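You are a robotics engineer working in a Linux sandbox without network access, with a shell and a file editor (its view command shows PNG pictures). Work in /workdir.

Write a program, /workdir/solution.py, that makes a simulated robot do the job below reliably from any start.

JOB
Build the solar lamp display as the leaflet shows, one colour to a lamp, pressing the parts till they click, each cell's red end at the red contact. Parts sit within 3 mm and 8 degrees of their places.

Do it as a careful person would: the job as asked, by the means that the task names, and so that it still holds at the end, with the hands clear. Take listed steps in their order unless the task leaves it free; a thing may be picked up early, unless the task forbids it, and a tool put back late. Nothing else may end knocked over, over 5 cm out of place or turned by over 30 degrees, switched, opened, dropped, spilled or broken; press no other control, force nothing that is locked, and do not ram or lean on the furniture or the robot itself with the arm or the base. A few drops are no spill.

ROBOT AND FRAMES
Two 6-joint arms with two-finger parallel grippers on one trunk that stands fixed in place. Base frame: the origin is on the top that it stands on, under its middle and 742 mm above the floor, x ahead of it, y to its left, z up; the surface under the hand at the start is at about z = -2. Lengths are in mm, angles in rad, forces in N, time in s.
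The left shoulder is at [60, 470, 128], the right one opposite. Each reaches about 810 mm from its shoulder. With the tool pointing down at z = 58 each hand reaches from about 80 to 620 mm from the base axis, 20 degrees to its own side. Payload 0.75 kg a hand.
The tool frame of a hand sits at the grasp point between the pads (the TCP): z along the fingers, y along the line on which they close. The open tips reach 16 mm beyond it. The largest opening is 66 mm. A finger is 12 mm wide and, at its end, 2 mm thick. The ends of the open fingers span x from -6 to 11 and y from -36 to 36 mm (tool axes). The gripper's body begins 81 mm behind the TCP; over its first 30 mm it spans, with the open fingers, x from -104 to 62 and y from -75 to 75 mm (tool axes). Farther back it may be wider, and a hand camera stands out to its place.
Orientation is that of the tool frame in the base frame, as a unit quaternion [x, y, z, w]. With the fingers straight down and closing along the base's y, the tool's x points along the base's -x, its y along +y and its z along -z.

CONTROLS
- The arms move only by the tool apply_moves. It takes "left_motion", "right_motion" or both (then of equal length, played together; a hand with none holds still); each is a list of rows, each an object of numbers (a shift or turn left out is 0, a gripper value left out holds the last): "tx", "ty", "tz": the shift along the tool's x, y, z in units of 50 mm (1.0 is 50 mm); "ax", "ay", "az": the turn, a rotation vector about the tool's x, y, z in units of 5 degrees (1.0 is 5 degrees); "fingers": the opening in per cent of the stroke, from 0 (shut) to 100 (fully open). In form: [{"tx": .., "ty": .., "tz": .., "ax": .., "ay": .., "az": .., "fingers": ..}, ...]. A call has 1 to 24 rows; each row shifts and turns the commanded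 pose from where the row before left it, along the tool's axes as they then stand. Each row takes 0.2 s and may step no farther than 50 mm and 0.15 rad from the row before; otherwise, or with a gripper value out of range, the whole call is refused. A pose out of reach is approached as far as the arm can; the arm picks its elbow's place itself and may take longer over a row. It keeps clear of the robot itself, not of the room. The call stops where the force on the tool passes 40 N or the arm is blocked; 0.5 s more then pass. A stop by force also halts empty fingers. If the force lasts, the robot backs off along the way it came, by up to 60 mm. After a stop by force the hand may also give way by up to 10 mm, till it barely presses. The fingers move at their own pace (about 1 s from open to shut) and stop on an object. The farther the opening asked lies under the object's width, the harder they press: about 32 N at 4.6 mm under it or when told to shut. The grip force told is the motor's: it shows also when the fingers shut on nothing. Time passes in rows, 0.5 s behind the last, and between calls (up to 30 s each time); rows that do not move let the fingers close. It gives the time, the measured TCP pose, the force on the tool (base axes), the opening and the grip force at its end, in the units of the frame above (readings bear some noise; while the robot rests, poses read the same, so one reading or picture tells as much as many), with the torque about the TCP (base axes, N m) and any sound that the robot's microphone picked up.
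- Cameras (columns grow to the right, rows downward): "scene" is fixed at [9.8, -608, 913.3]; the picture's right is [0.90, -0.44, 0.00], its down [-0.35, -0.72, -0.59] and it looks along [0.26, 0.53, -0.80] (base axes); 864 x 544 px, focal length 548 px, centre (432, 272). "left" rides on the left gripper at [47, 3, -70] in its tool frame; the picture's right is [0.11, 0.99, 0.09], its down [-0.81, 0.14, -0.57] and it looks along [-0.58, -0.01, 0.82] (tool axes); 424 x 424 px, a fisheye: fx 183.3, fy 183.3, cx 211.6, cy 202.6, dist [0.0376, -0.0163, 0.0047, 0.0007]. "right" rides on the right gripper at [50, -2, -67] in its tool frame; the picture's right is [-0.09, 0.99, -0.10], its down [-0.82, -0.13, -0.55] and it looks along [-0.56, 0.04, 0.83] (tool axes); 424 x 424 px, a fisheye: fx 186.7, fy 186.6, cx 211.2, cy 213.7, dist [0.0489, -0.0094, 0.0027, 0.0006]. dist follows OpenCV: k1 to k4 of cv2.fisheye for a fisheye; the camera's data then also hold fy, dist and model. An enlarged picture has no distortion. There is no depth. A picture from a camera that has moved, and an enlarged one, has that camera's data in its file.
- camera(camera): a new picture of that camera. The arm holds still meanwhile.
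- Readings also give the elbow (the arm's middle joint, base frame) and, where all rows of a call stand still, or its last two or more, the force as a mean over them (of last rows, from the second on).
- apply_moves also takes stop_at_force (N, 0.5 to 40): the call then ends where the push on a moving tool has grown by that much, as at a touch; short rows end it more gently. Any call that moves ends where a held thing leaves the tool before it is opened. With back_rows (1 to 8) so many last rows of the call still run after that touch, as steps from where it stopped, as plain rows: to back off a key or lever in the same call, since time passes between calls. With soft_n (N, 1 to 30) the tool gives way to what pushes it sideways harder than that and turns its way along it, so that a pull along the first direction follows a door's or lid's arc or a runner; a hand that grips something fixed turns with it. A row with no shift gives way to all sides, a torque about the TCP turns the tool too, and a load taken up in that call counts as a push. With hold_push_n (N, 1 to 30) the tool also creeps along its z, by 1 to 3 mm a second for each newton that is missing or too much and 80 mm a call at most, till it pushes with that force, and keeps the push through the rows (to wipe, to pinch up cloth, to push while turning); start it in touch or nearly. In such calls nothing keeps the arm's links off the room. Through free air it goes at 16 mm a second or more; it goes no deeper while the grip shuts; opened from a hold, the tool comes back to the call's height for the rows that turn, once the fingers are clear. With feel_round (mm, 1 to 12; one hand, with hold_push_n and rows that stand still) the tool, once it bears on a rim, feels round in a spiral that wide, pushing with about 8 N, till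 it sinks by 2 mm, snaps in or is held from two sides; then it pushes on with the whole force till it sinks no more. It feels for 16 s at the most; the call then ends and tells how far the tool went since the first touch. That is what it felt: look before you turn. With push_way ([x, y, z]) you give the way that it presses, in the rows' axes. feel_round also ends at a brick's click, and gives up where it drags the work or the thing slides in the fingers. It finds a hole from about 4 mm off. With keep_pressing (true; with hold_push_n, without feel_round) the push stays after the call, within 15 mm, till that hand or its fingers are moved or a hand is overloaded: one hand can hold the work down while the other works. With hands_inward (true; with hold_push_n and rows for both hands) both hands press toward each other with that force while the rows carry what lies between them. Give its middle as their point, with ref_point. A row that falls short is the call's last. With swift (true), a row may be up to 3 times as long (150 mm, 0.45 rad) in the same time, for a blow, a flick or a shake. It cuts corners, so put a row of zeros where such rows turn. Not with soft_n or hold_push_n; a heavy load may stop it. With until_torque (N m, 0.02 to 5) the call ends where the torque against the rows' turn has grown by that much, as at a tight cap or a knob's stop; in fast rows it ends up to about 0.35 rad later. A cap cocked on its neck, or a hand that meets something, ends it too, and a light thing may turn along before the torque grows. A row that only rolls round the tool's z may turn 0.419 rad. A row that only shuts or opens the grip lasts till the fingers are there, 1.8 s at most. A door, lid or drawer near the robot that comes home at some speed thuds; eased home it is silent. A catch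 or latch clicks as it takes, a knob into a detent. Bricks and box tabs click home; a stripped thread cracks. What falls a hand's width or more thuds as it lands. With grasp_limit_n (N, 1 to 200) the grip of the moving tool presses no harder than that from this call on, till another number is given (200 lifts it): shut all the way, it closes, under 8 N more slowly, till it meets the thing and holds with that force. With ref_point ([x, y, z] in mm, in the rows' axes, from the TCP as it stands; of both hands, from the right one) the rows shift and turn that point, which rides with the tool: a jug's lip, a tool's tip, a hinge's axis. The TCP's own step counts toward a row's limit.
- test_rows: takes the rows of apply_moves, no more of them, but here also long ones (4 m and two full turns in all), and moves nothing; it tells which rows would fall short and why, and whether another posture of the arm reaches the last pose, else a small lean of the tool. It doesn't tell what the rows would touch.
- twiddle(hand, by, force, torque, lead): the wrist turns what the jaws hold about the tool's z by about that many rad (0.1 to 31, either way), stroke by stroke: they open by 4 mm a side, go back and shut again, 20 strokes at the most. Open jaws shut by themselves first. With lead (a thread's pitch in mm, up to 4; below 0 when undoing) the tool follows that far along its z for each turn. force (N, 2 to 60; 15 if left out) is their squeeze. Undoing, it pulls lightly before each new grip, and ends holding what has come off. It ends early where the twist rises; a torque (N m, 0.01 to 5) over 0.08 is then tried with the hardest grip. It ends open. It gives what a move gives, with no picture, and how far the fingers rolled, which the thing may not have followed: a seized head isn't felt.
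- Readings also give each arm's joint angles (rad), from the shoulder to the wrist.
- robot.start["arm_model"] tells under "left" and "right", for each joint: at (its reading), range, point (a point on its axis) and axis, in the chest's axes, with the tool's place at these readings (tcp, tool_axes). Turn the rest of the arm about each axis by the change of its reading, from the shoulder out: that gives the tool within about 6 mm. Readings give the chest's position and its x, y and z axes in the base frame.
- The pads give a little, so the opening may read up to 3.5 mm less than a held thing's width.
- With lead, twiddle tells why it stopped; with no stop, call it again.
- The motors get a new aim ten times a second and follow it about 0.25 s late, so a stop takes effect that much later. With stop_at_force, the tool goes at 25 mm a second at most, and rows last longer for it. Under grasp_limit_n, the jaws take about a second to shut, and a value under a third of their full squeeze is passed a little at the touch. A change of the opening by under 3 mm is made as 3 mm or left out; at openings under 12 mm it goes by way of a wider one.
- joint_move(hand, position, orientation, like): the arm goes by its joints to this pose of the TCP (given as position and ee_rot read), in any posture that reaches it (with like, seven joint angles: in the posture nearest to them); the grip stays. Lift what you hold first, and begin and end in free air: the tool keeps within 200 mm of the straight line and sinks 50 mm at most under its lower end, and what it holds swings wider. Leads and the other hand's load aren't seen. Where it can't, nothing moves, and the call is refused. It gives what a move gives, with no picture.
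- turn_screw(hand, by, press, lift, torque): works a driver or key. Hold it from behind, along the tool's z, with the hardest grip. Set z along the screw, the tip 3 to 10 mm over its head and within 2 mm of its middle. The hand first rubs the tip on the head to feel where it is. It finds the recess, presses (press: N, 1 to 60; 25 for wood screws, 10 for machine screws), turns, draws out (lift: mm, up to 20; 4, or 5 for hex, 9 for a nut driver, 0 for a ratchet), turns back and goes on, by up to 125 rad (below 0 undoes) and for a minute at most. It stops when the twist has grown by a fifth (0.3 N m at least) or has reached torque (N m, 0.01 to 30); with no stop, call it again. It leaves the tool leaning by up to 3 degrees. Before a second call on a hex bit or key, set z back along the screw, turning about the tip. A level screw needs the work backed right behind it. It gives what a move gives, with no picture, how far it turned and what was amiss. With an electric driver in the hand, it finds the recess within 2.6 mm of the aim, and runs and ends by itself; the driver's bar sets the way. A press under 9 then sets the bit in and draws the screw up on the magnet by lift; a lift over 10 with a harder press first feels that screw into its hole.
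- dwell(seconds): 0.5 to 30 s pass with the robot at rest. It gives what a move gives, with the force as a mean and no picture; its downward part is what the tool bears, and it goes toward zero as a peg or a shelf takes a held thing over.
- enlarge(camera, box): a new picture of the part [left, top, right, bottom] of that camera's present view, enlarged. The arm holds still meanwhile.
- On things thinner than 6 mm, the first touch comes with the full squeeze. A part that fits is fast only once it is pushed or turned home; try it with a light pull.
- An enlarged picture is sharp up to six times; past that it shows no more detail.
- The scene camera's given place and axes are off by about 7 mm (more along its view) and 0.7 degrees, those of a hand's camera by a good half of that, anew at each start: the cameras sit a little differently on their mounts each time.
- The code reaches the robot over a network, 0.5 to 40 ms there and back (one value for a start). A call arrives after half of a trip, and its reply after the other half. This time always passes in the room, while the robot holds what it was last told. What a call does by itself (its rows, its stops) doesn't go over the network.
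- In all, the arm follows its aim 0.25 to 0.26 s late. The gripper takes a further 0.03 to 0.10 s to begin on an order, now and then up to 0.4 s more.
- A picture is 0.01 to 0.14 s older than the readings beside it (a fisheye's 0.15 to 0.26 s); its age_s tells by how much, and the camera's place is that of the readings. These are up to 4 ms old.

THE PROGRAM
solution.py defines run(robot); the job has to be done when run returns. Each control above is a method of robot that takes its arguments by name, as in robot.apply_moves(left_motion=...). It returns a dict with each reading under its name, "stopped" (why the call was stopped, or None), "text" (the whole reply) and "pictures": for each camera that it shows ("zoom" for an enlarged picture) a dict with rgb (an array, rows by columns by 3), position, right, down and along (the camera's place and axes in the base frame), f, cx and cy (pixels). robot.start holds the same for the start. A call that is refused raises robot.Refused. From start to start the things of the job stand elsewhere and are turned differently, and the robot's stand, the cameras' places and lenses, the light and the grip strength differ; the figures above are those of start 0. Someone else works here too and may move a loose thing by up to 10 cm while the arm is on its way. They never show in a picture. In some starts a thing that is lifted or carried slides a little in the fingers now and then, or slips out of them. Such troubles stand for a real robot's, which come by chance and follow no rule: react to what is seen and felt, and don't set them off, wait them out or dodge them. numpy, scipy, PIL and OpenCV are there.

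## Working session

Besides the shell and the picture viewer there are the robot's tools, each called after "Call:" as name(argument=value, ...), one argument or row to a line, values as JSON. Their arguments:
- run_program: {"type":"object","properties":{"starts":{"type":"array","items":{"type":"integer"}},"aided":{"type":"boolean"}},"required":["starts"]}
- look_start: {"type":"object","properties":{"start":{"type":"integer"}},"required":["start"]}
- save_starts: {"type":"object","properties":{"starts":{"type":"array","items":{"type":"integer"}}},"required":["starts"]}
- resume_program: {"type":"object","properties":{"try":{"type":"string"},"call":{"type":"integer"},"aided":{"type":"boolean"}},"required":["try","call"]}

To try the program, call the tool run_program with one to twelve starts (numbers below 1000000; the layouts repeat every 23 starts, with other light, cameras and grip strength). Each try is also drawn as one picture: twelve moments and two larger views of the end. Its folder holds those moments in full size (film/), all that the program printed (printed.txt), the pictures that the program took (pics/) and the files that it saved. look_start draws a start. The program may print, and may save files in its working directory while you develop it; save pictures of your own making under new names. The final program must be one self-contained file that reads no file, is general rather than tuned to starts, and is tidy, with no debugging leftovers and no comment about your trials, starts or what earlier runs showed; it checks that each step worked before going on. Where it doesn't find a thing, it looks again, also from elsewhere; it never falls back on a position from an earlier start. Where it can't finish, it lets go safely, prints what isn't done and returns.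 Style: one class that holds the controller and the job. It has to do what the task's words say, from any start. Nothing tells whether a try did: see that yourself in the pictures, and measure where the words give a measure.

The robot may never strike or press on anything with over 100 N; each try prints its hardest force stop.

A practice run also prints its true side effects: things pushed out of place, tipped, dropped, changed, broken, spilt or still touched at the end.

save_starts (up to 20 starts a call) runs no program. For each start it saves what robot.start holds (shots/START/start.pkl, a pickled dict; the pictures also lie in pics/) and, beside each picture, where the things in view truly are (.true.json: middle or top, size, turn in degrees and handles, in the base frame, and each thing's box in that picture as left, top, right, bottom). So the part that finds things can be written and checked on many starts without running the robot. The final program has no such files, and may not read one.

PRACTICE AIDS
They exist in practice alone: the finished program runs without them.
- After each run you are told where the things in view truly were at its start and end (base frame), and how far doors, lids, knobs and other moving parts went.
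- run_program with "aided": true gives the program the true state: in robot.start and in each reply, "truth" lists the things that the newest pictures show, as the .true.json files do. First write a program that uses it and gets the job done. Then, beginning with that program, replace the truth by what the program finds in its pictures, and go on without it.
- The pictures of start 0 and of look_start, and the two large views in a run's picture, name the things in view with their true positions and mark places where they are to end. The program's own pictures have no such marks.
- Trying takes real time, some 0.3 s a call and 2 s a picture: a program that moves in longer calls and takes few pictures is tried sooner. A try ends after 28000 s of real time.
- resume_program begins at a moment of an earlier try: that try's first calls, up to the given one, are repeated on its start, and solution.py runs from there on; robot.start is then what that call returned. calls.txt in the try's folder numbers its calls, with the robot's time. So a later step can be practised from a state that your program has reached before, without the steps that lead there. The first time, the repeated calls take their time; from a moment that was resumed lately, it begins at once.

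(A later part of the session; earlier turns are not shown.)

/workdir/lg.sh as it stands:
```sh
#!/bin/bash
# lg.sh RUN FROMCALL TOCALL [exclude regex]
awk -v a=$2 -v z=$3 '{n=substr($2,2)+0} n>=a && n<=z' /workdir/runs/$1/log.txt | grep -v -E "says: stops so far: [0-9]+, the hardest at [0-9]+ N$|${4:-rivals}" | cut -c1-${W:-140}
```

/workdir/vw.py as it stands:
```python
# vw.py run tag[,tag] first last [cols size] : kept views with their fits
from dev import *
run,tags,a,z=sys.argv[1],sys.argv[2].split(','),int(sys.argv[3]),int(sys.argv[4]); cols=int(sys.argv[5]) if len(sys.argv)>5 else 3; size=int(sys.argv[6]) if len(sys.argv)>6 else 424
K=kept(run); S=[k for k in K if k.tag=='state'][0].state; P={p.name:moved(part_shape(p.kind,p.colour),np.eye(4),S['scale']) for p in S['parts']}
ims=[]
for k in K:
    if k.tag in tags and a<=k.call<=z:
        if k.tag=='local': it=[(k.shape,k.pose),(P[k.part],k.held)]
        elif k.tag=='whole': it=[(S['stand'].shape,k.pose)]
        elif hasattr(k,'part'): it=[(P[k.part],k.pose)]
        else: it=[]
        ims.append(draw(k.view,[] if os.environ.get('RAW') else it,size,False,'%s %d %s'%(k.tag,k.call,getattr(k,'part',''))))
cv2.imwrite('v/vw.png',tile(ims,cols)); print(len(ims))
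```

```bash
cd /workdir && export OPENBLAS_NUM_THREADS=1; sed -i "s/S=\[k for k in K if k.tag=='state'\]\[0\].state/S=kept(run,'state')[0].state/" vw.py; python vw.py 050_start37 held,local,whole 1026 1056 3 500; cat src/47_parts.py src/40_vision.py
```

```text
# ---------------------------------------------------------------- things in pictures

def leaflet_in(view, green, table):
    """Tries the green patches as the leaflet's plan of the display. Gives the best fit, if there is a fair one."""
    shape, plan, fits = leaflet_shape(), carry(SHEET, PLAN_MIDDLE), []
    for pixels in patches(grown(green, 3), 300)[:3]:
        middle, angle, _ = lie_of(on_level(view, pixels, table + plan[2]))
        pose = shift(middle) @ turn(wrap(angle - 90 * DEG, np.pi) * Z) @ shift(-plan)
        for farther in (-0.05, 0.02, 0.09):
            fits.append(fit(shape, [view], shift(farther * (middle - view.pose[:3, 3])) @ pose,
                            leeway(np.array([0.3, 1, 3]) * DEG, 12), guesses=3000))
    return max((each for each in fits if each.score > 0.3 and each.count > 100),
               key=lambda each: each.score, default=None)


def likeness(view, shape, pose, screens):
    """How well the shape's picture has the colours that it should have. Hidden or clear spots count half."""
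    eye, solids = view.pose[:3, 3], moved_solids(shape, pose)

    def hiding(solids, screens):
        inner = np.vstack([(solid.corners + solid.corners.mean(0)) / 2 for solid in solids])
        return [screen for screen in screens if behind(screen, inner, eye, 0).any()]

    free, hits, screens = np.ones(view.usable.shape, bool), {}, hiding(solids, screens)
    for solid in sorted(solids, key=lambda solid: length(solid.corners.mean(0) - eye)):
        pixels = covered(view, [solid]) & free
        free &= ~pixels
        if solid.colour:
            seen = view.usable & ~covered(view, hiding([solid], screens))
            shown = np.where(seen[pixels], colours_of(view)[solid.colour][pixels], 0.5)
            shown = shown.clip(0.5 * (solid.colour == 'glass'))
            hits[solid.colour] = np.r_[hits.get(solid.colour, np.full(100, 0.5)), shown]
    return np.prod([shown.mean() for shown in hits.values()]) ** (1 / len(hits))


def respun(part, view, found, screens=(), span=16):
    """A better fit for a head or a lid, which can turn about its axis with little to show for it."""
    spread = leeway(np.array([0.3, 0.3, 2]) * DEG, 0.3, found.pose)
    fits = [fit(part.shape, [view], found.pose @ turn(angle * DEG * Z), spread, screens, 60)
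            for angle in range(-span, span + 1, 4) if part.kind in DISCS]
    return max(fits + [found], key=lambda each: each.score + 0.02 * (each is found))


def retilted(part, view, found, tool):
    """A better fit for the sign in a hand, where little but its short edges tells how it lies between the pads."""
    shown = view.usable | grown(covered(view, moved_solids(part.shape, found.pose)), 12)
    view.usable, view.edges = shown & (grown(colours_of(view)['yellow'], 3) | ~view.usable), None
    edges_of(view)
    view.usable = shown
    shape, height = union(part.shape), part.shape.points[:, 2]
    shape.crease[(height < 0.1) | (height > 10) & (np.abs(shape.vectors[:, 0, 1]) > 0.9)] = 8
    better = fit(shape, [view], found.pose, leeway(np.array([0.5, 3, 0.5]) * DEG, (3, 0.3, 3), tool), (), 4000)
    return better if better.score > 0.35 else found


def right_way_round(kind, view, pose, scale):
    """Turns a head by its red contact, and a lid by the stripes on its panel, which run along its y axis."""
    warm, _, light = shades_of(view)
    if kind == 'head':
        contact = np.array(list(itertools.product([17], (-3, 0, 3), (21, 24, 27)))) * scale
        options = [pose, pose @ turn(np.pi * Z)]
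        return max(options, key=lambda each: lookup(warm, project(view, carry(each, contact))).mean())
    if kind == 'lid':
        grid = np.stack(np.broadcast_arrays(*np.ogrid[-15:15:120j, -13:13:40j], 23.3), -1)
        ripple = np.hanning(len(grid)) * np.cos(2 * np.pi * grid[:, 0, 0] / STRIPE_PITCH)
        options = [pose, pose @ turn(np.pi / 2 * Z)]
        first, second = (ripple @ lookup(light, project(view, carry(each, grid * scale))).mean(1) for each in options)
        return options[int(second > 2 * abs(first) + 0.1)]
    return pose
# ---------------------------------------------------------------- pictures

DIRECTIONS = 12


def view_of(picture):
    axes = np.array([picture['right'], picture['down'], picture['along']], float).T
    pose = shift(picture['position'])
    pose[:3, :3] = Rotation.from_matrix(axes).as_matrix()
    fisheye = picture.get('model') == 'fisheye'
    rgb = np.asarray(picture['rgb'])
    return Record(rgb=rgb, pose=pose, focal=np.array([picture['f'], picture.get('fy', picture['f'])]),
                  centre=np.array([picture['cx'], picture['cy']]) - 0.5,
                  bend=np.r_[picture['dist'][::-1], 1] if fisheye else None,
                  usable=np.ones(rgb.shape[:2], bool), edges=None, colours=None)


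def project(view, points):
    local = (np.asarray(points, float) - view.pose[:3, 3]) @ view.pose[:3, :3]
    if view.bend is None:
        return local[..., :2] / np.maximum(local[..., 2:], 1) * view.focal + view.centre
    radius = np.hypot(local[..., 0], local[..., 1]) + 1e-9
    angle = np.minimum(np.arctan2(radius, local[..., 2]), 1.6)
    stretch = angle * np.polyval(view.bend, angle ** 2) / radius
    return local[..., :2] * stretch[..., None] * view.focal + view.centre


def sight_lines(view, pixels):
    flat = (np.asarray(pixels, float) - view.centre) / view.focal
    depth = np.ones(flat.shape[:-1])
    if view.bend is not None:
        angle = radius = length(flat) + 1e-9
        for _ in range(8):
            angle = radius / np.polyval(view.bend, angle ** 2)
        depth = radius / np.tan(angle)
    return unit(np.concatenate([flat, depth[..., None]], -1)) @ view.pose[:3, :3].T


def on_level(view, pixels, height):
    """The points at the given height that the pixels show."""
    sight, eye = sight_lines(view, pixels), view.pose[:3, 3]
    return eye + sight * ((height - eye[2]) / np.minimum(sight[..., 2:], -1e-3))


def box_for(camera, points):
    """The box of a fisheye's picture whose enlargement just shows the points."""
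    local = carry(inverse(camera.pose), points)
    flat = (local[:, :2] / np.maximum(local[:, 2:], 1)).clip(-1.6, 1.6)
    middle, half = (flat.min(0) + flat.max(0)) / 2, np.ptp(flat, axis=0).max() / 2
    wanted = np.arctan(np.clip(middle + max(half, 0.12) * np.array([[-1], [1]]), -1.7, 1.7))
    box = camera.centre + 0.85 * wanted * camera.focal
    for _ in range(10):
        sight = sight_lines(camera, list(itertools.product(*np.linspace(*box, 7).T))) @ camera.pose[:3, :3]
        angles = np.arctan2(sight[:, :2], sight[:, 2:])
        box += 0.5 * (wanted - [angles.min(0), angles.max(0)]) * camera.focal
    return (box + 0.5).clip(0, camera.usable.shape[::-1]).ravel().tolist()


def lookup(image, pixels):
    """The image's values at the pixels, zero outside it."""
    columns, rows = np.moveaxis(np.rint(pixels).astype(int), -1, 0)
    inside = (columns >= 0) & (columns < image.shape[1]) & (rows >= 0) & (rows < image.shape[0])
    return image[rows * inside, columns * inside] * inside


def paint(image, pixels, value):
    """Fills the convex hull of the pixels."""
    hull = cv2.convexHull(np.rint(np.clip(pixels, -4000, 4000) * 8).astype(np.int32))
    cv2.fillConvexPoly(image, hull, value, shift=3)


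def grown(mask, reach):
    size = 2 * int(reach) + 1
    return cv2.dilate(mask.astype(np.uint8), cv2.getStructuringElement(cv2.MORPH_ELLIPSE, (size, size))) > 0


def edges_of(view):
    """The picture's edge points, and for each pixel and direction the nearest of them."""
    if view.edges is not None:
        return view.edges
    image = cv2.GaussianBlur(view.rgb.astype(np.float32), (0, 0), 1.0 if view.bend is None else 0.7)
    dx, dy = (cv2.Scharr(image, -1, *order, scale=1 / 32) for order in ((1, 0), (0, 1)))
    xx, yy, xy = (dx * dx).mean(2), (dy * dy).mean(2), (dx * dy).mean(2)
    strength = np.sqrt((xx + yy + np.hypot(xx - yy, 2 * xy)) / 2)
    floor = max(2.5 * np.median(strength[view.usable]), 0.9) if view.usable.any() else np.inf
    rows, columns = np.nonzero((strength > floor) & view.usable)
    sine, cosine = (cv2.GaussianBlur(part, (0, 0), 1.0)[rows, columns] for part in (2 * xy, xx - yy))
    angle = np.arctan2(sine, cosine) / 2
    normal = np.c_[np.cos(angle), np.sin(angle)]
    here = strength[rows, columns]
    ahead, back = (ndimage.map_coordinates(strength, [rows + s * normal[:, 1], columns + s * normal[:, 0]],
                                           order=1, mode='nearest') for s in (1, -1))
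    ridge = (here > ahead) & (here >= back)
    chains = np.zeros(strength.shape, np.uint8)
    chains[rows[ridge], columns[ridge]] = 1
    chain = cv2.connectedComponents(chains)[1][rows, columns]
    ridge &= np.bincount(chain, minlength=1)[chain] >= 6
    offset = (ahead - back) / (2 * np.maximum(2 * here - ahead - back, 1e-6))
    places = np.c_[columns, rows] + offset[:, None] * normal
    nearest = np.empty((DIRECTIONS,) + strength.shape, np.int32)
    for way in range(DIRECTIONS):
        chosen = np.flatnonzero(ridge & (np.abs(wrap(angle - way * np.pi / DIRECTIONS, np.pi)) < 21 * DEG))
        blank = np.ones(strength.shape, np.uint8)
        blank[rows[chosen], columns[chosen]] = 0
        labels = cv2.distanceTransformWithLabels(blank, cv2.DIST_L2, 5, labelType=cv2.DIST_LABEL_PIXEL)[1]
        nearest[way] = np.r_[-1, chosen][labels.clip(0, len(chosen))]
    clearness = here / (here + floor)
    view.edges = Record(places=np.vstack([places, (-1e4, -1e4)]), clearness=np.r_[clearness, 0],
                        nearest=nearest)
    return view.edges


def leeway(turns, shifts, axes=np.eye(4)):
    """How far a pose may be off: typical turns about and shifts along the given axes."""
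    return np.kron(np.eye(2), axes[:3, :3]) * np.r_[np.broadcast_to(turns, 3), np.broadcast_to(shifts, 3)]


def edge_samples(shape, pose, view, screens, most):
    """The shape's visible edges at this pose, evenly spread over the picture."""
    placed = moved(shape, pose)
    points, tangents, weights = visible_edges(placed, view.pose[:3, 3], screens)
    pixels = project(view, points)
    order = np.flatnonzero(lookup(view.usable, pixels))
    order = order[np.argsort(-weights[order], kind='stable')]
    order = order[np.sort(np.unique(pixels[order] // 2 @ (1, 1e4), return_index=True)[1])]
    order = order[np.linspace(0, len(order) - 1, min(most, len(order))).astype(int)]
    return points[order], tangents[order], weights[order]


def match_edges(view, samples, pivot, twists):
    """For each twist of the samples about the pivot: where they lie and the nearest edges."""
    points, tangents, weights = samples
    turns = Rotation.from_rotvec(twists[:, :3]).as_matrix().transpose(0, 2, 1)
    arms = (points - pivot) @ turns
    places = arms + (pivot + twists[:, 3:])[:, None]
    pixels = project(view, places)
    along = unit(project(view, places + 0.1 * tangents @ turns) - pixels)
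    normals = along[..., ::-1] * (1, -1)
    ways = np.rint(np.arctan2(normals[..., 1], normals[..., 0]) * DIRECTIONS / np.pi).astype(int) % DIRECTIONS
    edges = edges_of(view)
    cells = np.rint(pixels).astype(int).clip(0, np.array(view.usable.shape[::-1]) - 1)
    found = edges.nearest[ways, cells[..., 1], cells[..., 0]]
    gaps = edges.places[found] - pixels
    across = (gaps * normals).sum(-1)
    aside = np.maximum(np.abs((gaps * along).sum(-1)) - 1, 0)
    return Record(arms=arms, places=places, pixels=pixels, normals=normals, across=across,
                  distance=np.hypot(across, aside), weights=weights * edges.clearness[found])


def fit(shape, views, pose, spread, screens=(), guesses=600):
    """Lays the shape's edges on those of the views, near the pose and within its leeway.

    Gives the pose, the share of the edges that was found (score), the number of samples in
    view, and the information matrix of a twist about the pivot.
    """
    pivot = carry(pose, middle_of(shape))

    def pose_at(step):
        twist = spread @ step
        return shift(twist[3:]) @ turn_about(pivot, twist[:3]) @ pose

    def sampled(step, most):
        back = pose @ inverse(pose_at(step))
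        sets = [edge_samples(shape, pose_at(step), view, screens, most) for view in views]
        return [(view, (carry(back, p), t @ back[:3, :3].T, w))
                for view, (p, t, w) in zip(views, sets) if len(p) > 3]

    def scores(sets, steps, reach):
        matches = [match_edges(view, samples, pivot, steps @ spread.T) for view, samples in sets]
        found = sum((m.weights * np.exp(-0.5 * (m.distance / reach) ** 2)).sum(1) for m in matches)
        return found / sum(samples[2].sum() for _, samples in sets)

    def best(sets, steps, reach, count):
        merit = scores(sets, steps, reach) - 0.004 * (steps ** 2).sum(1)
        return steps[np.argsort(-merit)[:count]]

    def improved(sets, steps, reach):
        information, pull = 0, 0
        for view, samples in sets:
            m = match_edges(view, samples, pivot, steps @ spread.T)
            slope = np.stack([((project(view, m.places + 0.1 * axis) - m.pixels) * m.normals).sum(-1) * 10
                              for axis in np.eye(3)], -1)
            rows = np.concatenate([np.cross(m.arms, slope), slope], -1)
            trust = m.weights / (1 + (m.distance / reach) ** 2) ** 2 / reach ** 2 * min(1, 60 / len(samples[0]))
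            weighted = (rows * trust[..., None]).transpose(0, 2, 1)
            information = information + weighted @ rows
            pull = pull + weighted @ m.across[..., None]
        change = np.linalg.solve(spread.T @ information @ spread + np.eye(6), spread.T @ pull - steps[..., None])
        return steps + change[..., 0], information

    failed = Record(pose=pose, score=0.0, count=0, pivot=pivot, information=np.zeros((6, 6)))
    sets = sampled(np.zeros(6), 140)
    if not sets:
        return failed
    steps = np.random.default_rng(0).normal(size=(guesses, 6)) * np.linspace(0, 1.6, guesses)[:, None] ** 0.5
    scatter = max(np.median(length(match_edges(view, samples, pivot, steps[-30:] @ spread.T).pixels.std(0)))
                  for view, samples in sets)
    reach = max(scatter / 5, 2.0)
    steps = best(sets, steps, reach, max(guesses // 25, 4))
    for reach in np.geomspace(1.5 * reach, 1.5, 7):
        steps = improved(sets, steps, reach)[0]
    steps = best(sets, steps, 1.5, 1)
    for reaches in ((3, 2, 1.5), (1.5, 1, 1)):
        sets = sampled(steps[0], 500)
        if not sets:
            return failed
        for reach in reaches:
            steps, information = improved(sets, steps, reach)
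    return Record(pose=pose_at(steps[0]), score=scores(sets, steps, 1.2)[0],
                  count=sum(len(samples[0]) for _, samples in sets),
                  pivot=pivot + (spread @ steps[0])[3:], information=information[0])

Traceback (most recent call last):
  File "/workdir/vw.py", line 12, in <module>
    ims.append(draw(k.view,[] if os.environ.get('RAW') else it,size,False,'%s %d %s'%(k.tag,k.call,getattr(k,'part',''))))
               ~~~~^^^^^^^^^^^^^^^^^^^^^^^^^^^^^^^^^^^^^^^^^^^^^^^^^^^^^^^^^^^^^^^^^^^^^^^^^^^^^^^^^^^^^^^^^^^^^^^^^^^^^^
  File "/workdir/dev.py", line 16, in draw
    P=[project(view,edge_samples(s,p,view,(),900)[0]) for s,p in items]
                    ~~~~~~~~~~~~^^^^^^^^^^^^^^^^^
  File "/tmp/all.py", line 697, in edge_samples
    placed = moved(shape, pose)
  File "/tmp/all.py", line 112, in moved
    return Record(points=carry(pose, shape.points * scale), vectors=shape.vectors @ pose[:3, :3].T,
                                     ^^^^^^^^^^^^
AttributeError: 'NoneType' object has no attribute 'points'
```

View /workdir/v/vw.png

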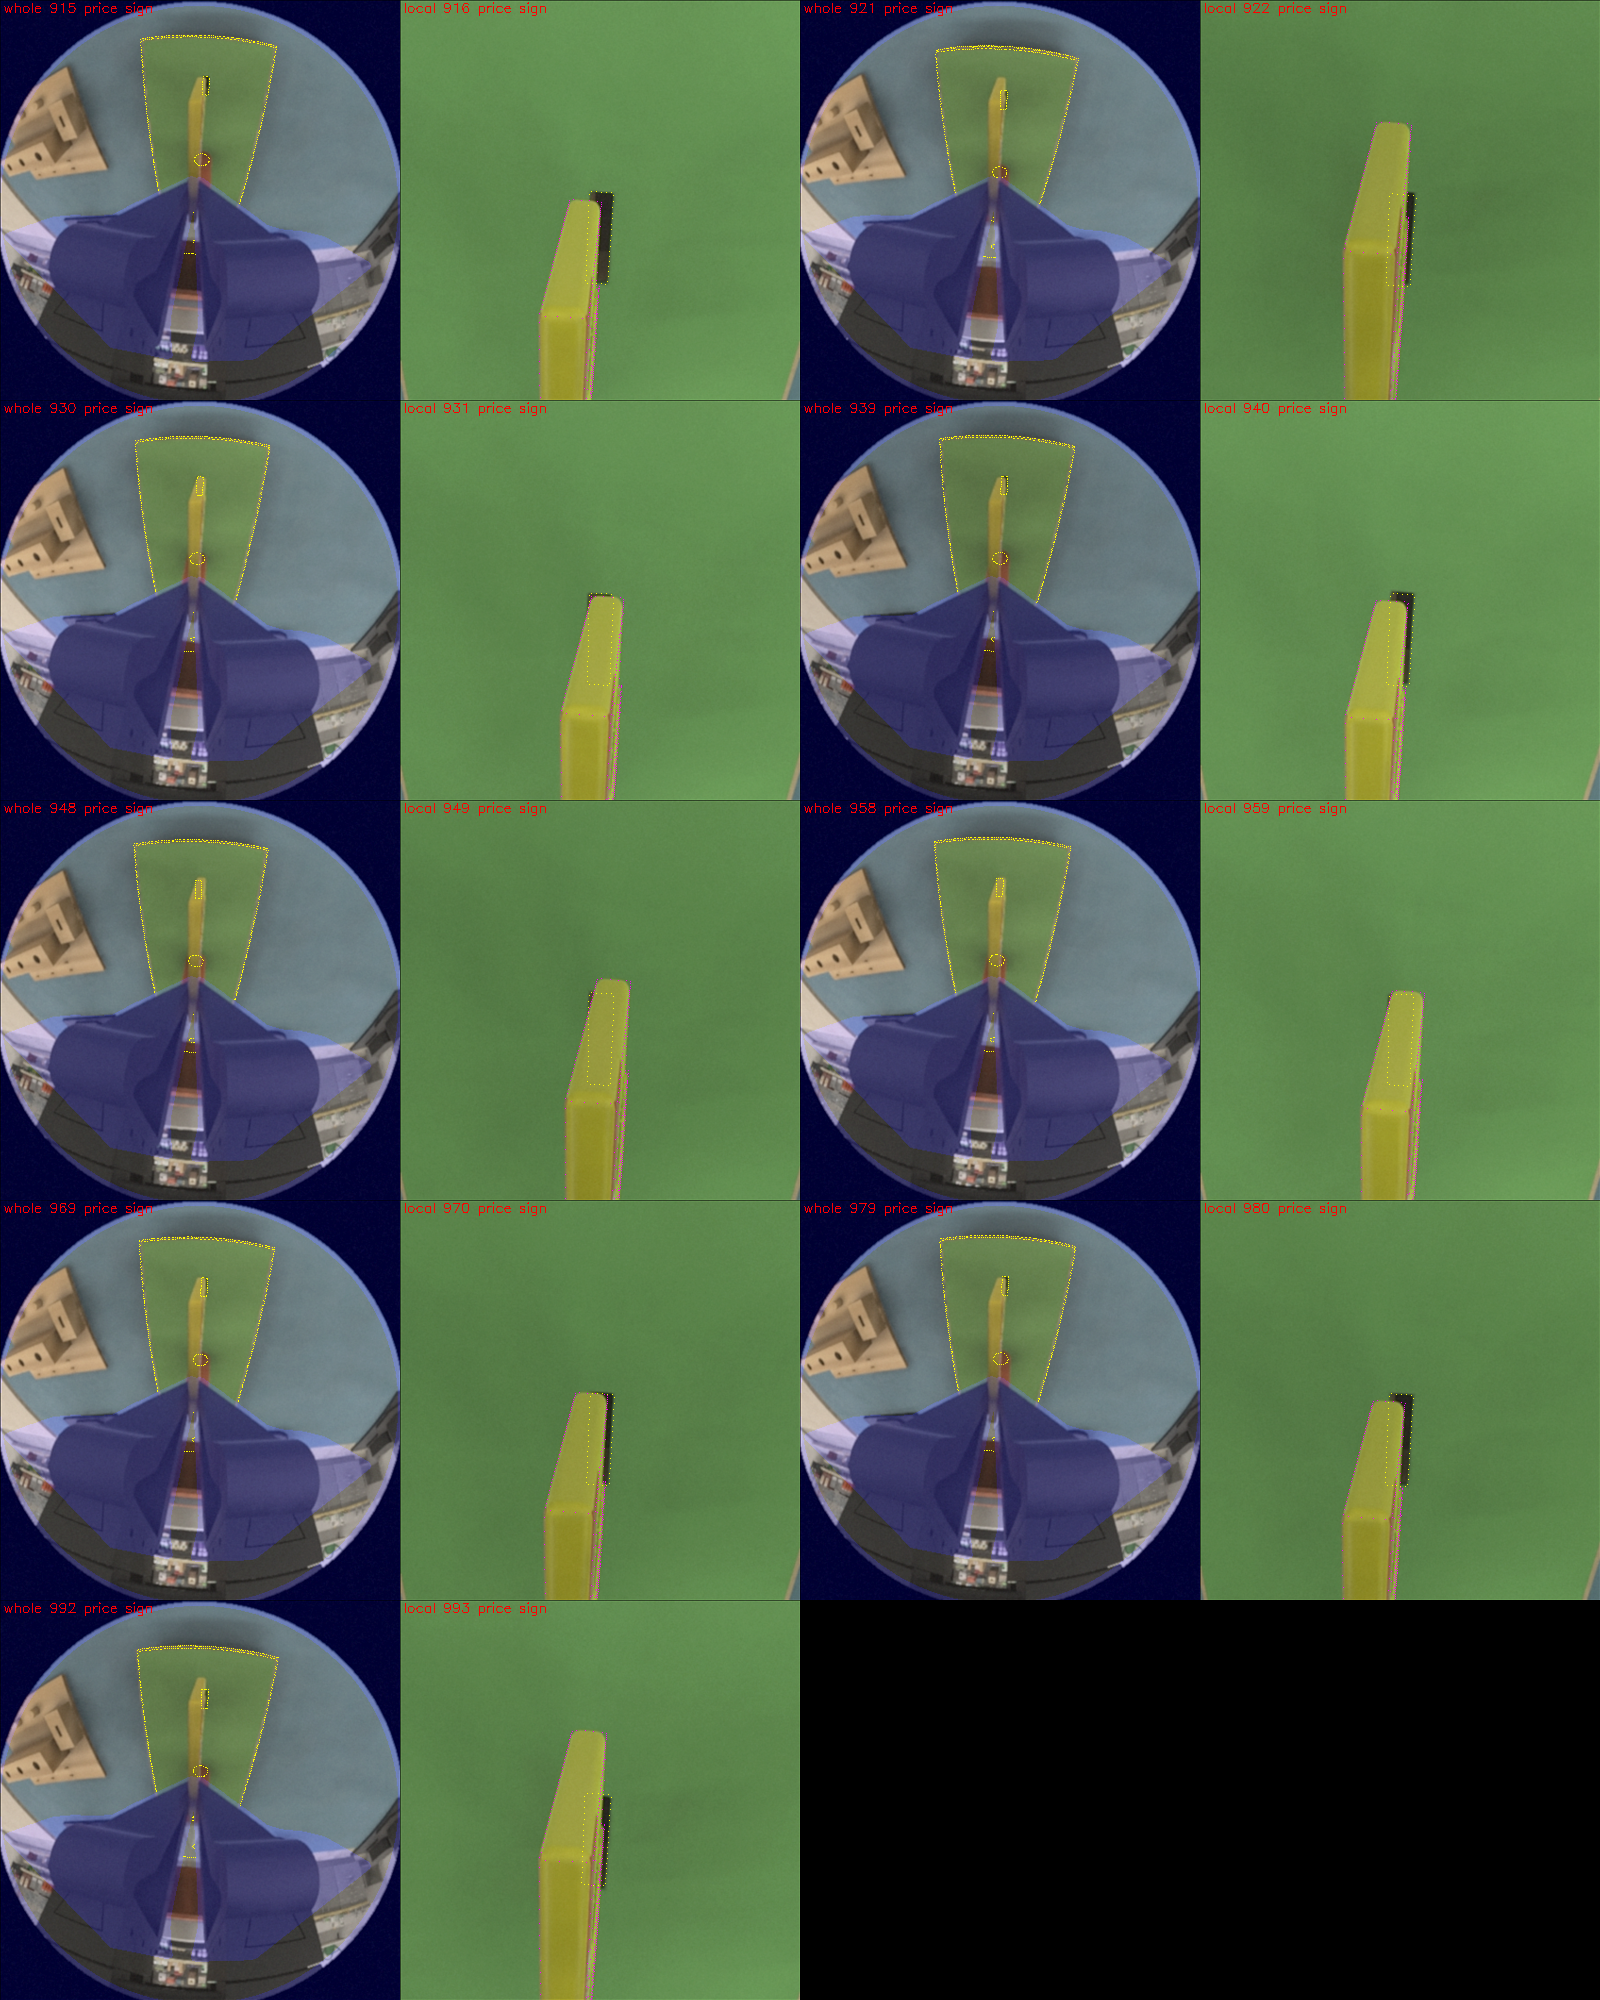

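```bash
cd /workdir && export OPENBLAS_NUM_THREADS=1; sed -i "s/S\['stand'\].shape/moved(stand_shape(),np.eye(4),S['scale'])/" vw.py; python vw.py 050_start37 held,local,whole 1026 1041 3 480
```

```text
6
```

View /workdir/v/vw.png

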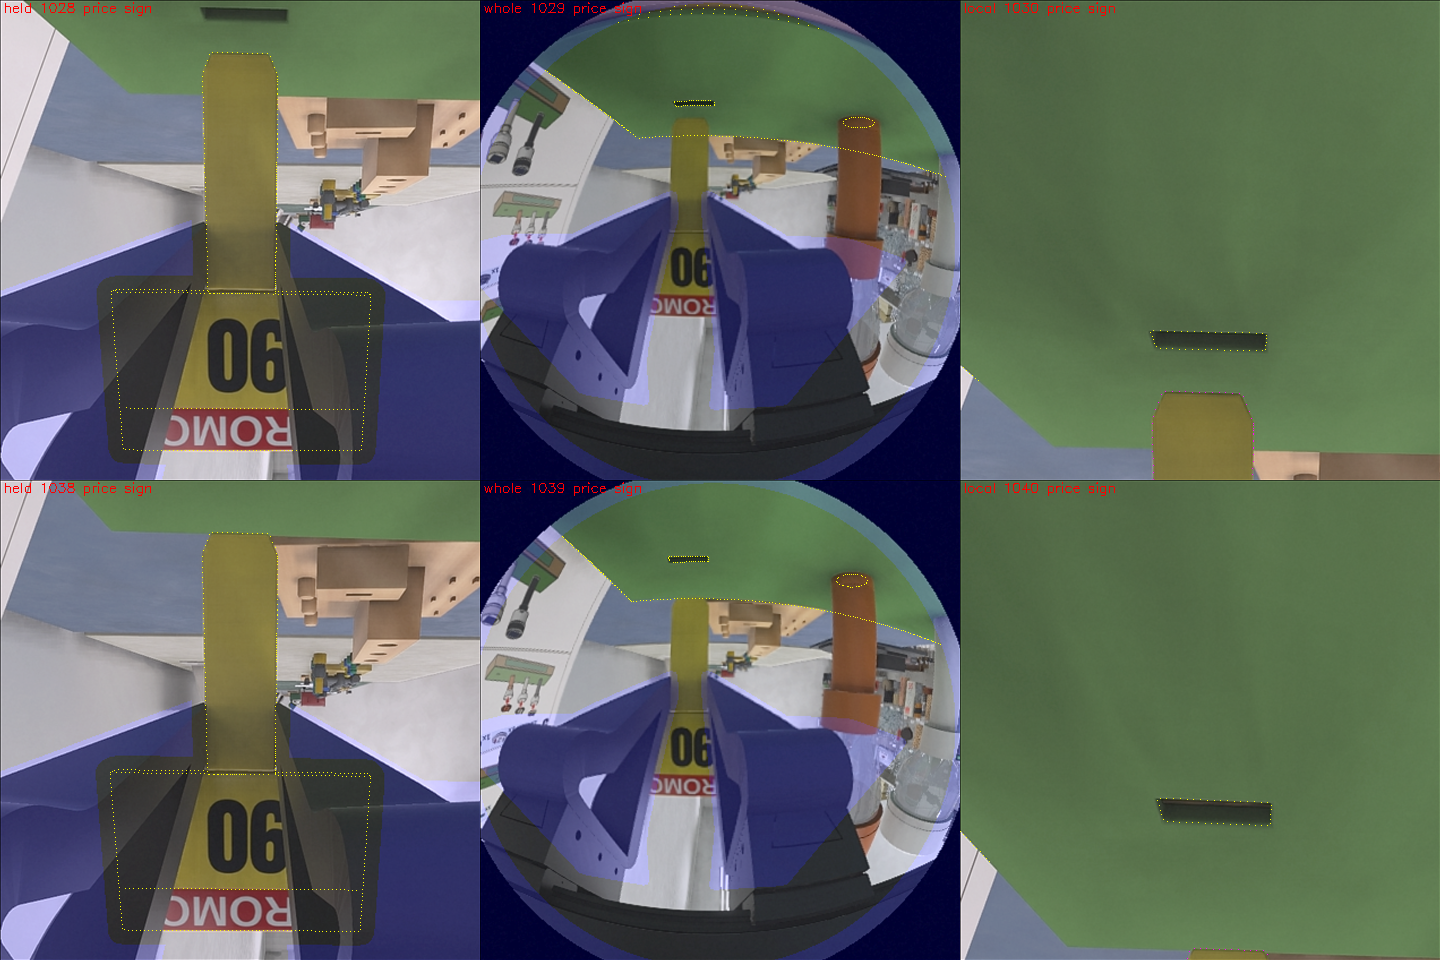

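```bash
cd /workdir && W=120 ./lg.sh 050_start14 1060 1200 'seat|see '; W=120 ./lg.sh 050_start37 1200 1470 'seat |see |held'; W=120 ./lg.sh 050_start38 979 1100 'see '; grep -c "sign did not go" runs/0[34]*/log.txt | grep -v ':0'
```

```text
1568.6 #1068   down [-0.3 -1.1 -0. ]
1569.5 #1069   dragged [ 0.3  0.  -0. ] [ 0.1 -0.1  0.1]
1569.5 #1069   gap 16.1 16.8 33.0 [-0.4 -0.5 -0.2]
1600.5 #1079   held 0.38 [-0.5  0.  -0.1] [0.2 2.8 0.4]
1612.6 #1090   held 0.37 [ 0.   0.1 -0. ] [ 0.1 -0.  -0.1]
1612.6 #1092   hover [0.  0.6 7.1]
1615.0 #1093   press 0 False [0.5, -0.8, 8.7] [0.9 1.  8. ]
1616.1 #1094   press 6 False [-4.9, -2.9, 12.1] [0.8 0.9 7.8]
1621.4 #1099   held 0.38 [-0.1 -0.1  0.2] [ 0.1 -0.1  0.2]
1631.9 #1109   held 0.37 [ 0.1  0.1 -0.1] [ 0.   0.1 -0.2]
1631.9 #1111   hover [ 0.1 -0.2  8. ]
1634.4 #1112   press 0 False [0.0, -2.3, 8.9] [2.1 0.5 7.9]
1635.5 #1113   press 6 False [-4.9, -2.8, 13.4] [2.2 0.7 7.8]
1640.8 #1118   held 0.38 [ 0. -0. -0.] [-0.  0. -0.]
1645.2 #1124   held 0.37 [-0. -0.  0.] [-0.1  0.1 -0. ]
1645.2 #1126   hover [ 0.4 -0.4  7.5]
1647.6 #1127   press 0 False [0.0, -1.5, 9.3] [2.  0.5 8.1]
1648.9 #1128   press 6 False [-1.3, -0.2, 12.5] [1.9 0.5 7.9]
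1654.2 #1133   held 0.37 [-0.1 -0.1  0.1] [ 0.1 -0.1  0.1]
1669.5 #1146   held 0.37 [ 0.1  0.  -0.1] [ 0.   0.1 -0.1]
1682.7 #1156   hover [ 0.1 -0.2  8.9]
1684.2 #1157   press 0 False [2.4, 0.3, 3.0] [-0.  -0.6 -0.5]
1686.4 #1158   press 0 False [0.3, -0.4, 4.0] [ 0.  -0.7  1.3]
1687.4 #1159   press 6 False [-5.6, -4.2, 8.6] [-1.  -0.2  1.1]
1688.3 #1160   press 12 False [-7.8, -5.8, 15.7] [-0.6  0.1  0.9]
1694.9 #1167   after 0.8 [-0.5  0.5  0.6] [-1.6  0.   0.1]
1694.9 #1167   TRUE price sign [-0.4  1.8 -0.2] 1 0
1694.9 #1167 STATE price sign
1703.0 #1169 real 1760 cpu 204
1743.1 #1205   down [-0.9  0.2  0.2]
1744.2 #1206   gap 16.3 16.8 32.9 [-0.8 -0.2  0.1]
1775.1 #1210   pass 6.8 5.3 [ 160.7 -220.1  132.3] -150 -63
1801.5 #1224   down [-2.4  0.2  0.8]
1802.5 #1225    MOVED price sign [165.0, -221.0, 181.0] [167.0, -221.0, 183.0] 2
1804.5 #1227   dragged [ 0.  -0.1 -0.1] [ 0.  0. -0.]
1804.5 #1227   gap 16.1 16.8 33.2 [0.9 0.1 1. ]
1855.1 #1258   hover [ 1.2 -0.2  8.2]
1856.6 #1259   press 0 False [-1.6, 2.6, 5.6] [-0.2 -1.5  8.1]
1858.0 #1260   press 6 False [3.7, -3.1, 11.0] [-0.3 -1.6  8. ]
1859.3 #1261 TROUBLE the price sign did not go into its seat
1884.5 #1283   hover [0.  0.1 8.2]
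1886.1 #1284   press 0 False [-2.0, 2.0, 5.9] [-0.8 -1.3  8.2]
1887.4 #1285   press 6 False [-3.3, 3.0, 11.9] [-0.7 -1.4  8.1]
1888.8 #1286 TROUBLE the price sign did not go into its seat
1899.0 #1299   hover [-0.3  0.2  8.6]
1901.4 #1300   press 0 False [1.7, -0.4, 6.3] [ 0.4 -1.4  8. ]
1902.5 #1301   press 6 False [-3.7, 4.3, 12.3] [ 0.4 -1.6  7.8]
1903.9 #1302 TROUBLE the price sign did not go into its seat
1936.8 #1329   hover [-0.1  0.6  7.5]
1938.3 #1330   press 0 False [-3.6, 4.0, 6.2] [-0.9 -1.4  7.8]
1939.5 #1331   press 6 False [-0.5, -1.0, 12.3] [-1.  -1.6  7.7]
1940.8 #1332 TROUBLE the price sign did not go into its seat
1956.5 #1348   hover [-0.1  0.4  7.5]
1958.1 #1349   press 0 False [-1.5, 3.3, 5.9] [-0.9 -1.5  7.9]
1959.2 #1350   press 6 False [3.6, -2.6, 13.0] [-1.  -1.8  7.8]
1960.6 #1351 TROUBLE the price sign did not go into its seat
1971.7 #1364   hover [0.1 0.5 8.5]
1973.2 #1365   press 0 False [-1.7, 2.2, 7.3] [ 1.  -1.7  8.1]
1974.8 #1366   press 6 False [1.5, -1.4, 12.1] [ 0.9 -1.7  8. ]
1976.1 #1367 TROUBLE the price sign did not go into its seat
1986.8 #1380   hover [-0.4 -0.4  6.7]
1989.2 #1381   press 0 False [-1.4, -0.2, 5.2] [-0.1 -1.7  8. ]
1990.4 #1382   press 6 False [1.6, -0.4, 10.0] [ 0.1 -1.6  7.8]
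1991.7 #1383 TROUBLE the price sign did not go into its seat
2003.8 #1386 TROUBLE the left arm was stopped on its way
2010.2 #1390 TROUBLE the price sign is not in the fingers
2015.7 #1396   rivals [('price sign', 0.54)] [123.4 156.6  -4.4]
2015.7 #1396 price sign cost 12.4 left lean 90 open 33 RELAY [172.  156.5  -3.3]
2041.5 #1407   down [-0.2  0.5  0.4]
2042.5 #1408   gap 16.1 16.8 33.0 [-0.2  0.5  0.2]
2066.2 #1412   pass 7.6 6.1 [140.7 161.9 132. ] -30 -48
2086.1 #1423    MOVED price sign [142.0, 159.0, 181.0] [143.0, 161.0, 181.0] 1
2086.1 #1423   down [-2.8  0.   0.8]
2089.1 #1426   dragged [-0.2  0.2 -0.3] [ 0.1 -0.1  0. ]
2089.1 #1426   gap 16.1 16.8 33.1 [1.  0.2 1.4]
2110.3 #1434 TROUBLE the price sign has slid in the fingers
2126.4 #1448   hover [0.4 0.2 7.9]
2127.9 #1449   press 0 False [1.5, 1.5, 3.6] [-0.6 -0.5 -0.1]
2130.1 #1450   press 0 False [1.2, 0.4, 4.8] [-0.8 -0.1  0.5]
2131.0 #1451   press 6 False [-6.1, -3.1, 9.1] [-0.9 -0.2  0.4]
2131.9 #1452   press 12 False [-3.3, -2.5, 11.4] [-0.9 -0.2  0.3]
2138.7 #1459   after 0.78 [0.2 2.9 0.4] [ 0.5 -0.2 -0.3]
2138.7 #1459   TRUE price sign [-0.4  1.8 -0.2] 0 2
2138.7 #1459 STATE price sign
2146.0 #1461 real 2285 cpu 275
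1442.2 #979   CELL after lid [('whi', array([0. , 0. , 1.3])), ('ora', array([ 0. ,  0. , -0.7]))]
1442.2 #979   TRUE black lid [ 0.4 -0.6  0.7] -180 0
1442.2 #979 STATE black lid
1442.2 #979 price sign cost 5.2 left lean -5 open 20 
1460.7 #988   down [ 0.  -0.4  0.1]
1461.6 #989   gap 2.9 4.1 32.7 [ 0.6 -0.7 -0.3]
1475.6 #994   held 0.51 [ 0.4 -0.1 -2.7] [-0.1  1.7 -0.5]
1475.6 #996   seat 0.58 0.0 0 [-0.7 -0.3 -0.1] [ 0.3  0.1 -0.1] [0. 0. 0.]
1483.5 #1002   held 0.46 [ 0.   0.  -0.2] [-0.   0.1  0. ]
1483.5 #1004   seat 0.61 0.0 0 [-0.3 -0.2 -2.4] [0.6 0.1 0. ] [0. 0. 0.]
1483.5 #1004   hover [-0.4 -0.3 10.5]
1486.1 #1005   press 0 False [5.3, -8.4, 11.2] [1.2 0.1 5.8]
1487.2 #1006   press 6 False [-0.5, 3.1, 13.8] [1.3 0.  5.7]
1488.6 #1007 TROUBLE the price sign did not go into its seat
1492.8 #1011   held 0.49 [0. 0. 0.] [-0. -0. -0.]
1492.8 #1013   seat 0.57 0.0 0 [-0.6  0.1 -0.3] [ 0.2  0.1 -0.1] [0. 0. 0.]
1497.5 #1017   held 0.48 [-0.  -0.  -0.1] [ 0. -0. -0.]
1497.5 #1019   seat 0.57 0.0 0 [-0.4  0.1 -2.3] [0.6 0.1 0.1] [0. 0. 0.]
1507.8 #1025   hover [-0.1  0.   8.4]
1509.3 #1026   press 0 False [-1.2, 0.3, -1.3] [ 0.  -0.7  1.5]
1511.5 #1027   press 0 False [4.1, -6.0, 3.4] [ 0.2 -0.7  0.8]
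1512.4 #1028   press 6 False [-4.5, 5.6, -1.0] [-0.8 -0.5 -0.7]
1513.4 #1029   press 12 False [1.8, -3.7, 3.6] [-0.8 -0.5 -1.1]
1520.2 #1036   after 0.88 [-0.6  0.4 -0.3] [-1.   0.1  0.2]
1520.2 #1036   TRUE price sign [ 0.3 -0.5  0.1] -180 0
1520.2 #1036 STATE price sign
1530.3 #1038 real 1469 cpu 169
runs/034_start34/log.txt:5
runs/038_start56/log.txt:7
runs/038_start92/log.txt:1
```

```bash
cd /workdir && cat src/60_motion.py
```

```text
# ---------------------------------------------------------------- the controller and the job

class LampBuilder:
    def __init__(self, robot):
        self.robot = robot
        self.troubles = (RuntimeError, ValueError, cv2.error, robot.Refused)
        self.reading = robot.start
        self.arms = [self.new_arm('left', 1), self.new_arm('right', -1)]
        self.scale = 1.0
        self.table = -5.0
        self.stand = self.rack = self.leaflet = None
        self.parts = []
        self.order = None
        self.surveyed = self.thorough = self.still = self.snap = False

    def new_arm(self, name, side):
        arm = Record(name=name, side=side, shoulder=SHOULDER * (1, side, 1), offsets=np.zeros(6),
                     greys=[3.9, 3.9], load=None, grip=None, plan=None, station=None, parked=False, failures=[])
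        arm.aim = self.posture(arm) + lead(self.posture(arm), 0)
        arm.camera = view_of(self.reading['pictures'][name])
        arm.mount = inverse(self.tool(arm)) @ arm.camera.pose
        return arm

    def other(self, arm):
        return self.arms[arm is self.arms[0]]

    def note(self, trouble):
        """Reports a mishap and keeps the postures in which it happened, so that the next try differs."""
        print('Trying again: %s.' % trouble)
        LOG('TROUBLE', trouble)  #D
        for arm in self.arms:
            arm.failures += [] if arm.parked else [self.posture(arm)]

    # ------------------------------------------------------------ readings

    def ask(self, control, **arguments):
        reply = getattr(self.robot, control)(**arguments)
        self.still = control != 'apply_moves'
        self.snap |= any(sound in str(reply.get('heard')) for sound in ('snap', 'click'))
        self.reading = {**self.reading, **reply}
        return reply

    def read_posture(self, arm):
        pose = shift(self.reading[arm.name + '_position'])
        pose[:3, :3] = Rotation.from_quat(self.reading[arm.name + '_ee_rot']).as_matrix()
        return postures_for(arm.shoulder, pose)

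    def posture(self, arm):
        return self.read_posture(arm) + arm.offsets

    def tool(self, arm):
        return link_frames(arm.shoulder, self.posture(arm))[5]

    def gap(self, arm):
        return self.reading[arm.name + '_finger_gap']

    # ------------------------------------------------------------ obstacles

    def obstacles(self, arm, ignored=()):
        hulls = [hull_of([(-900, -1500, -100), (1500, 1500, self.table)]),
                 hull_of([(740, -1500, 0), (1500, 1500, 1500)]),
                 hull_of([(-60, -60, 0), (60, 60, 110)], rounded=True),
                 hull_of([(-35, -35, 0), (35, 35, 900)], turn(-16 * DEG * Y), True)]
        for each in self.arms:
            foot = shift(each.shoulder * (1, 1, 0))
            hulls += [hull_of([(-210, -110, -20), (105, 110, 2)], foot), hull_of([(-200, -70, 0), (0, 70, 80)], foot),
                      hull_of([(-72, -72, 0), (72, 72, 85)], foot, True),
                      hull_of([(-55, -55, 0), (55, 55, 160 if each is arm else 500)], foot, True)]
            if each is not arm and each.station is not None:
                hulls += arm_hulls(each.shoulder, each.station, self.gap(each))
        if not self.surveyed:
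            hulls.append(hull_of([(-100, -800, 0), (900, 800, 125)]))
        if self.leaflet is None:
            hulls.append(hull_of([(540, -450, 0), (900, 450, 270)]))
        else:
            hulls.append(hull_of(self.leaflet.size * np.array([(-219, 0, -200), (219, 312, 3)]),
                                 self.leaflet.pose @ SHEET))
        for thing in filter(None, (self.stand, self.rack)):
            hulls += [hull_of(solid.corners, thing.pose) for solid in thing.shape.solids]
        for part in self.parts:
            if part.pose is not None and not any(part is other for other in ignored):
                hulls.append(hull_of(corners_of(part.shape), part.pose, part.kind != 'sign'))
        return hulls

    def scenery(self, ignored=()):
        """The solids of all things whose place is known."""
        things = [thing for thing in (self.stand, self.rack, self.leaflet, *self.parts)
                  if thing and thing.pose is not None and not any(thing is other for other in ignored)]
        return [solid for thing in things for solid in moved_solids(thing.shape, thing.pose)]

    def room(self, arm, postures, balls, hulls):
        """The arm's clearance of these obstacles, or its command's clearance of the robot, whichever is less."""
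        commands = postures - arm.offsets + lead(postures, 0)
        return np.minimum(room_for(arm.shoulder, postures, balls, hulls),
                          2 * room_for(arm.shoulder, commands, balls[:len(hand_balls(0))], barred_hulls()))

    def rate(self, arm, poses, balls, ignored=()):
        """The postures for these tool poses, and a cost that is infinite where the arm can't go."""
        postures = postures_for(arm.shoulder, poses)
        costs = strain(postures)
        possible = np.isfinite(costs)
        if possible.any():
            room = self.room(arm, postures[possible], balls, self.obstacles(arm, ignored))
            costs[possible] += np.where(room > 0.2, 6 * np.maximum(1 - room, 0) ** 2, np.inf)
        for failure in arm.failures:
            costs += np.exp(-6 * length(postures - failure) ** 2)
        return postures, costs

    # ------------------------------------------------------------ moving

    def drive(self, arm, aims, **options):
        """Takes the command through these joint angles. Tells whether it got to the end."""
        aims = paced(arm.shoulder, np.vstack([arm.aim, aims]), 45, keep=True)
        for first in range(0, len(aims), 24):
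            batch = aims[first:first + 24]
            poses = link_frames(arm.shoulder, np.vstack([arm.aim, batch]))[5]
            steps = [inverse(before) @ after for before, after in zip(poses, poses[1:])]
            rows = [dict(zip(('tx', 'ty', 'tz', 'ax', 'ay', 'az'),
                             np.r_[step[:3, 3] / 50, turn_of(step) / (5 * DEG)].tolist())) for step in steps]
            reply = self.ask('apply_moves', **{arm.name + '_motion': rows}, **options)
            if reply['stopped'] or 'out of reach' in reply['text']:
                LOG('STOPPED', arm.name, reply['stopped'])  #D
                arm.aim = self.read_posture(arm) + lead(self.posture(arm), 0) * (not reply['stopped'])
                return False
            arm.aim = batch[-1]
        KEEP('drive', name=arm.name, aim=arm.aim, q=self.read_posture(arm), n=len(aims), r={k: v for k, v in reply.items() if k.startswith(arm.name)})  #D
        return True

    def glide(self, arm, postures, bend=0, **options):
        """Takes the arm on from the first posture, with the lead that its soft joints need."""
        ways = np.clip((postures - postures[np.maximum(np.arange(len(postures)) - 4, 0)]) / 0.003, -1, 1)
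        return self.drive(arm, (postures - arm.offsets + lead(postures, ways))[1:] + bend, **options)

    def slide(self, arm, pose, stride=12, **options):
        """Takes the tool straight to the pose. Tells whether it got there."""
        start = self.tool(arm)
        way, twist = pose[:3, 3] - start[:3, 3], turn_of(inverse(start) @ pose)
        shares = np.linspace(0, 1, int(max(length(way), 200 * length(twist)) / stride) + 3)
        poses = np.array([shift(share * way) @ start @ turn(share * twist) for share in shares])
        return self.glide(arm, postures_for(arm.shoulder, poses), **options)

    def rebase(self, arm, goal, share):
        """At rest in free air, puts a share of what the arm misses of its goal down to the command."""
        arm.aim = arm.aim + share * (self.posture(arm) - goal)

    def settle(self, arm, pose, point, tolerance):
        """Brings the tool down to the pose, always by the same short way, till this point of it is true."""
        if length(carry(self.tool(arm), point) - carry(pose, point)) > 10:
            self.slide(arm, shift(4 * Z) @ pose)
        goal, above = postures_for(arm.shoulder, np.array([pose, shift(4 * Z) @ pose]))
        back = np.copysign(np.maximum(np.abs(above - goal), 0.006), above - goal)
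        for share in (1, 0.8) + 6 * (0.6,):
            if not self.glide(arm, np.array([self.posture(arm)] + [goal + back * k for k in (1, 1, 0.6, 0.2, 0)])):
                raise RuntimeError('the %s hand met something' % arm.name)
            self.rebase(arm, goal, share)
            KEEP('settle', k=share, miss=carry(self.tool(arm), point) - carry(pose, point))  #D
            if length((carry(self.tool(arm), point) - carry(pose, point)) * (1, 1, 0.5)) < tolerance:
                break

    def route(self, arm, goal):
        """The postures of a short way to the goal with ample room, lifting the hand and swerving where needed."""
        start, hulls, balls = self.posture(arm), self.obstacles(arm), self.balls(arm)

        def way_by(first, last):
            corners = np.array([start, first, last, goal])
            room = self.room(arm, paced(arm.shoulder, corners, 14), balls, hulls)
            ramp = 0.3 * np.arange(len(room))
            lack = (np.minimum(room[0] + ramp, room[-1] + ramp[::-1]).clip(None, 2.5) - room).clip(0)
            free = room.min() >= min(0.2, room[0] - 0.1)
            risk = 100 * lack.max() + 10 * (lack ** 3).sum() + 1000 * (not free)
            return Record(corners=corners, free=free, risk=risk, cost=len(room) + risk, room=room)

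        best, random = Record(cost=np.inf), np.random.default_rng(len(arm.failures))
        rises = sorted(itertools.product((0, 60, 150, 280, 450), repeat=2), key=sum)
        for (first, last), span in itertools.product(rises, (555, 450)):
            best = cheapest(best, way_by(raised(start, first, span), raised(goal, last, span)))
            if best.risk < 2:
                break
        for swerves in random.normal(size=(150, 2, 6)) * random.choice((0, 0.06, 0.2), (150, 2, 1)):
            if best.risk > 60:
                best = cheapest(best, way_by(*np.clip(best.corners[1:3] + swerves, LOWEST + 0.1, HIGHEST - 0.1)))
        if best.risk > 100: LOG('  TIGHT', round(best.risk), best.room[0].round(1), best.room.min().round(1), best.room[-1].round(1))  #D
        if not best.free:
            raise RuntimeError('no free way for the %s arm' % arm.name)
        padded = np.vstack([start, start, start, paced(arm.shoulder, best.corners, 38), goal, goal])
        return (padded[:-2] + padded[1:-1] + padded[2:]) / 3

    def balls(self, arm, wish=15):
        """The hand and its load as they travel, when all of it needs the same room."""
        balls = hand_balls(self.gap(arm))
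        if arm.load:
            points = np.vstack([corners_of(arm.load.shape), arm.load.shape.points])
            points = carry(inverse(arm.grip), points[np.unique(points // 14, axis=0, return_index=True)[1]])
            balls = np.vstack([balls, np.c_[points, np.zeros((len(points), 2))]])
        balls[:, 4] = wish
        return balls

    def unlock(self, arm):
        """Bends a stretched arm. The hand tips inward meanwhile, which takes the elbow to the proper side."""
        for _ in range(3):
            angles = np.delete(self.reading[arm.name + '_joint angles'], 2)
            if angles[2] > (0.3 if self.stand else 0.6):
                break
            angles[[0, 3, 5]] *= -arm.side
            arm.aim = angles + lead(angles, 0)
            self.drive(arm, arm.aim + np.outer(np.linspace(0, 0.9 - angles[2], 16), (0, -0.55, 1, 0, 0, 0)))
            LOG('  UNLOCK', arm.name, 100 * angles, 100 * np.delete(self.reading[arm.name + '_joint angles'], 2), 100 * arm.aim)  #D

    def swing(self, arm, goal):
        """Takes the arm by a free way to the goal posture. Tells whether it got there."""
        self.unlock(arm)
        return self.glide(arm, self.route(arm, goal))

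    def travel(self, arm, goal):
        if not self.other(arm).load:
            self.park(self.other(arm))
        arm.parked = False
        if not self.swing(arm, goal):
            raise RuntimeError('the %s arm was stopped on its way' % arm.name)
        self.rebase(arm, goal, 0.5)

    def park(self, arm):
        if not arm.parked:
            arm.parked = self.swing(arm, np.array([arm.side * 0.75, -0.3, 1.65, 0, 1.75, 0]))

    def grip(self, arm, gap):
        self.ask('apply_moves', **{arm.name + '_motion': [{'fingers': float(min(100 * gap / WIDEST, 100))}]})
```

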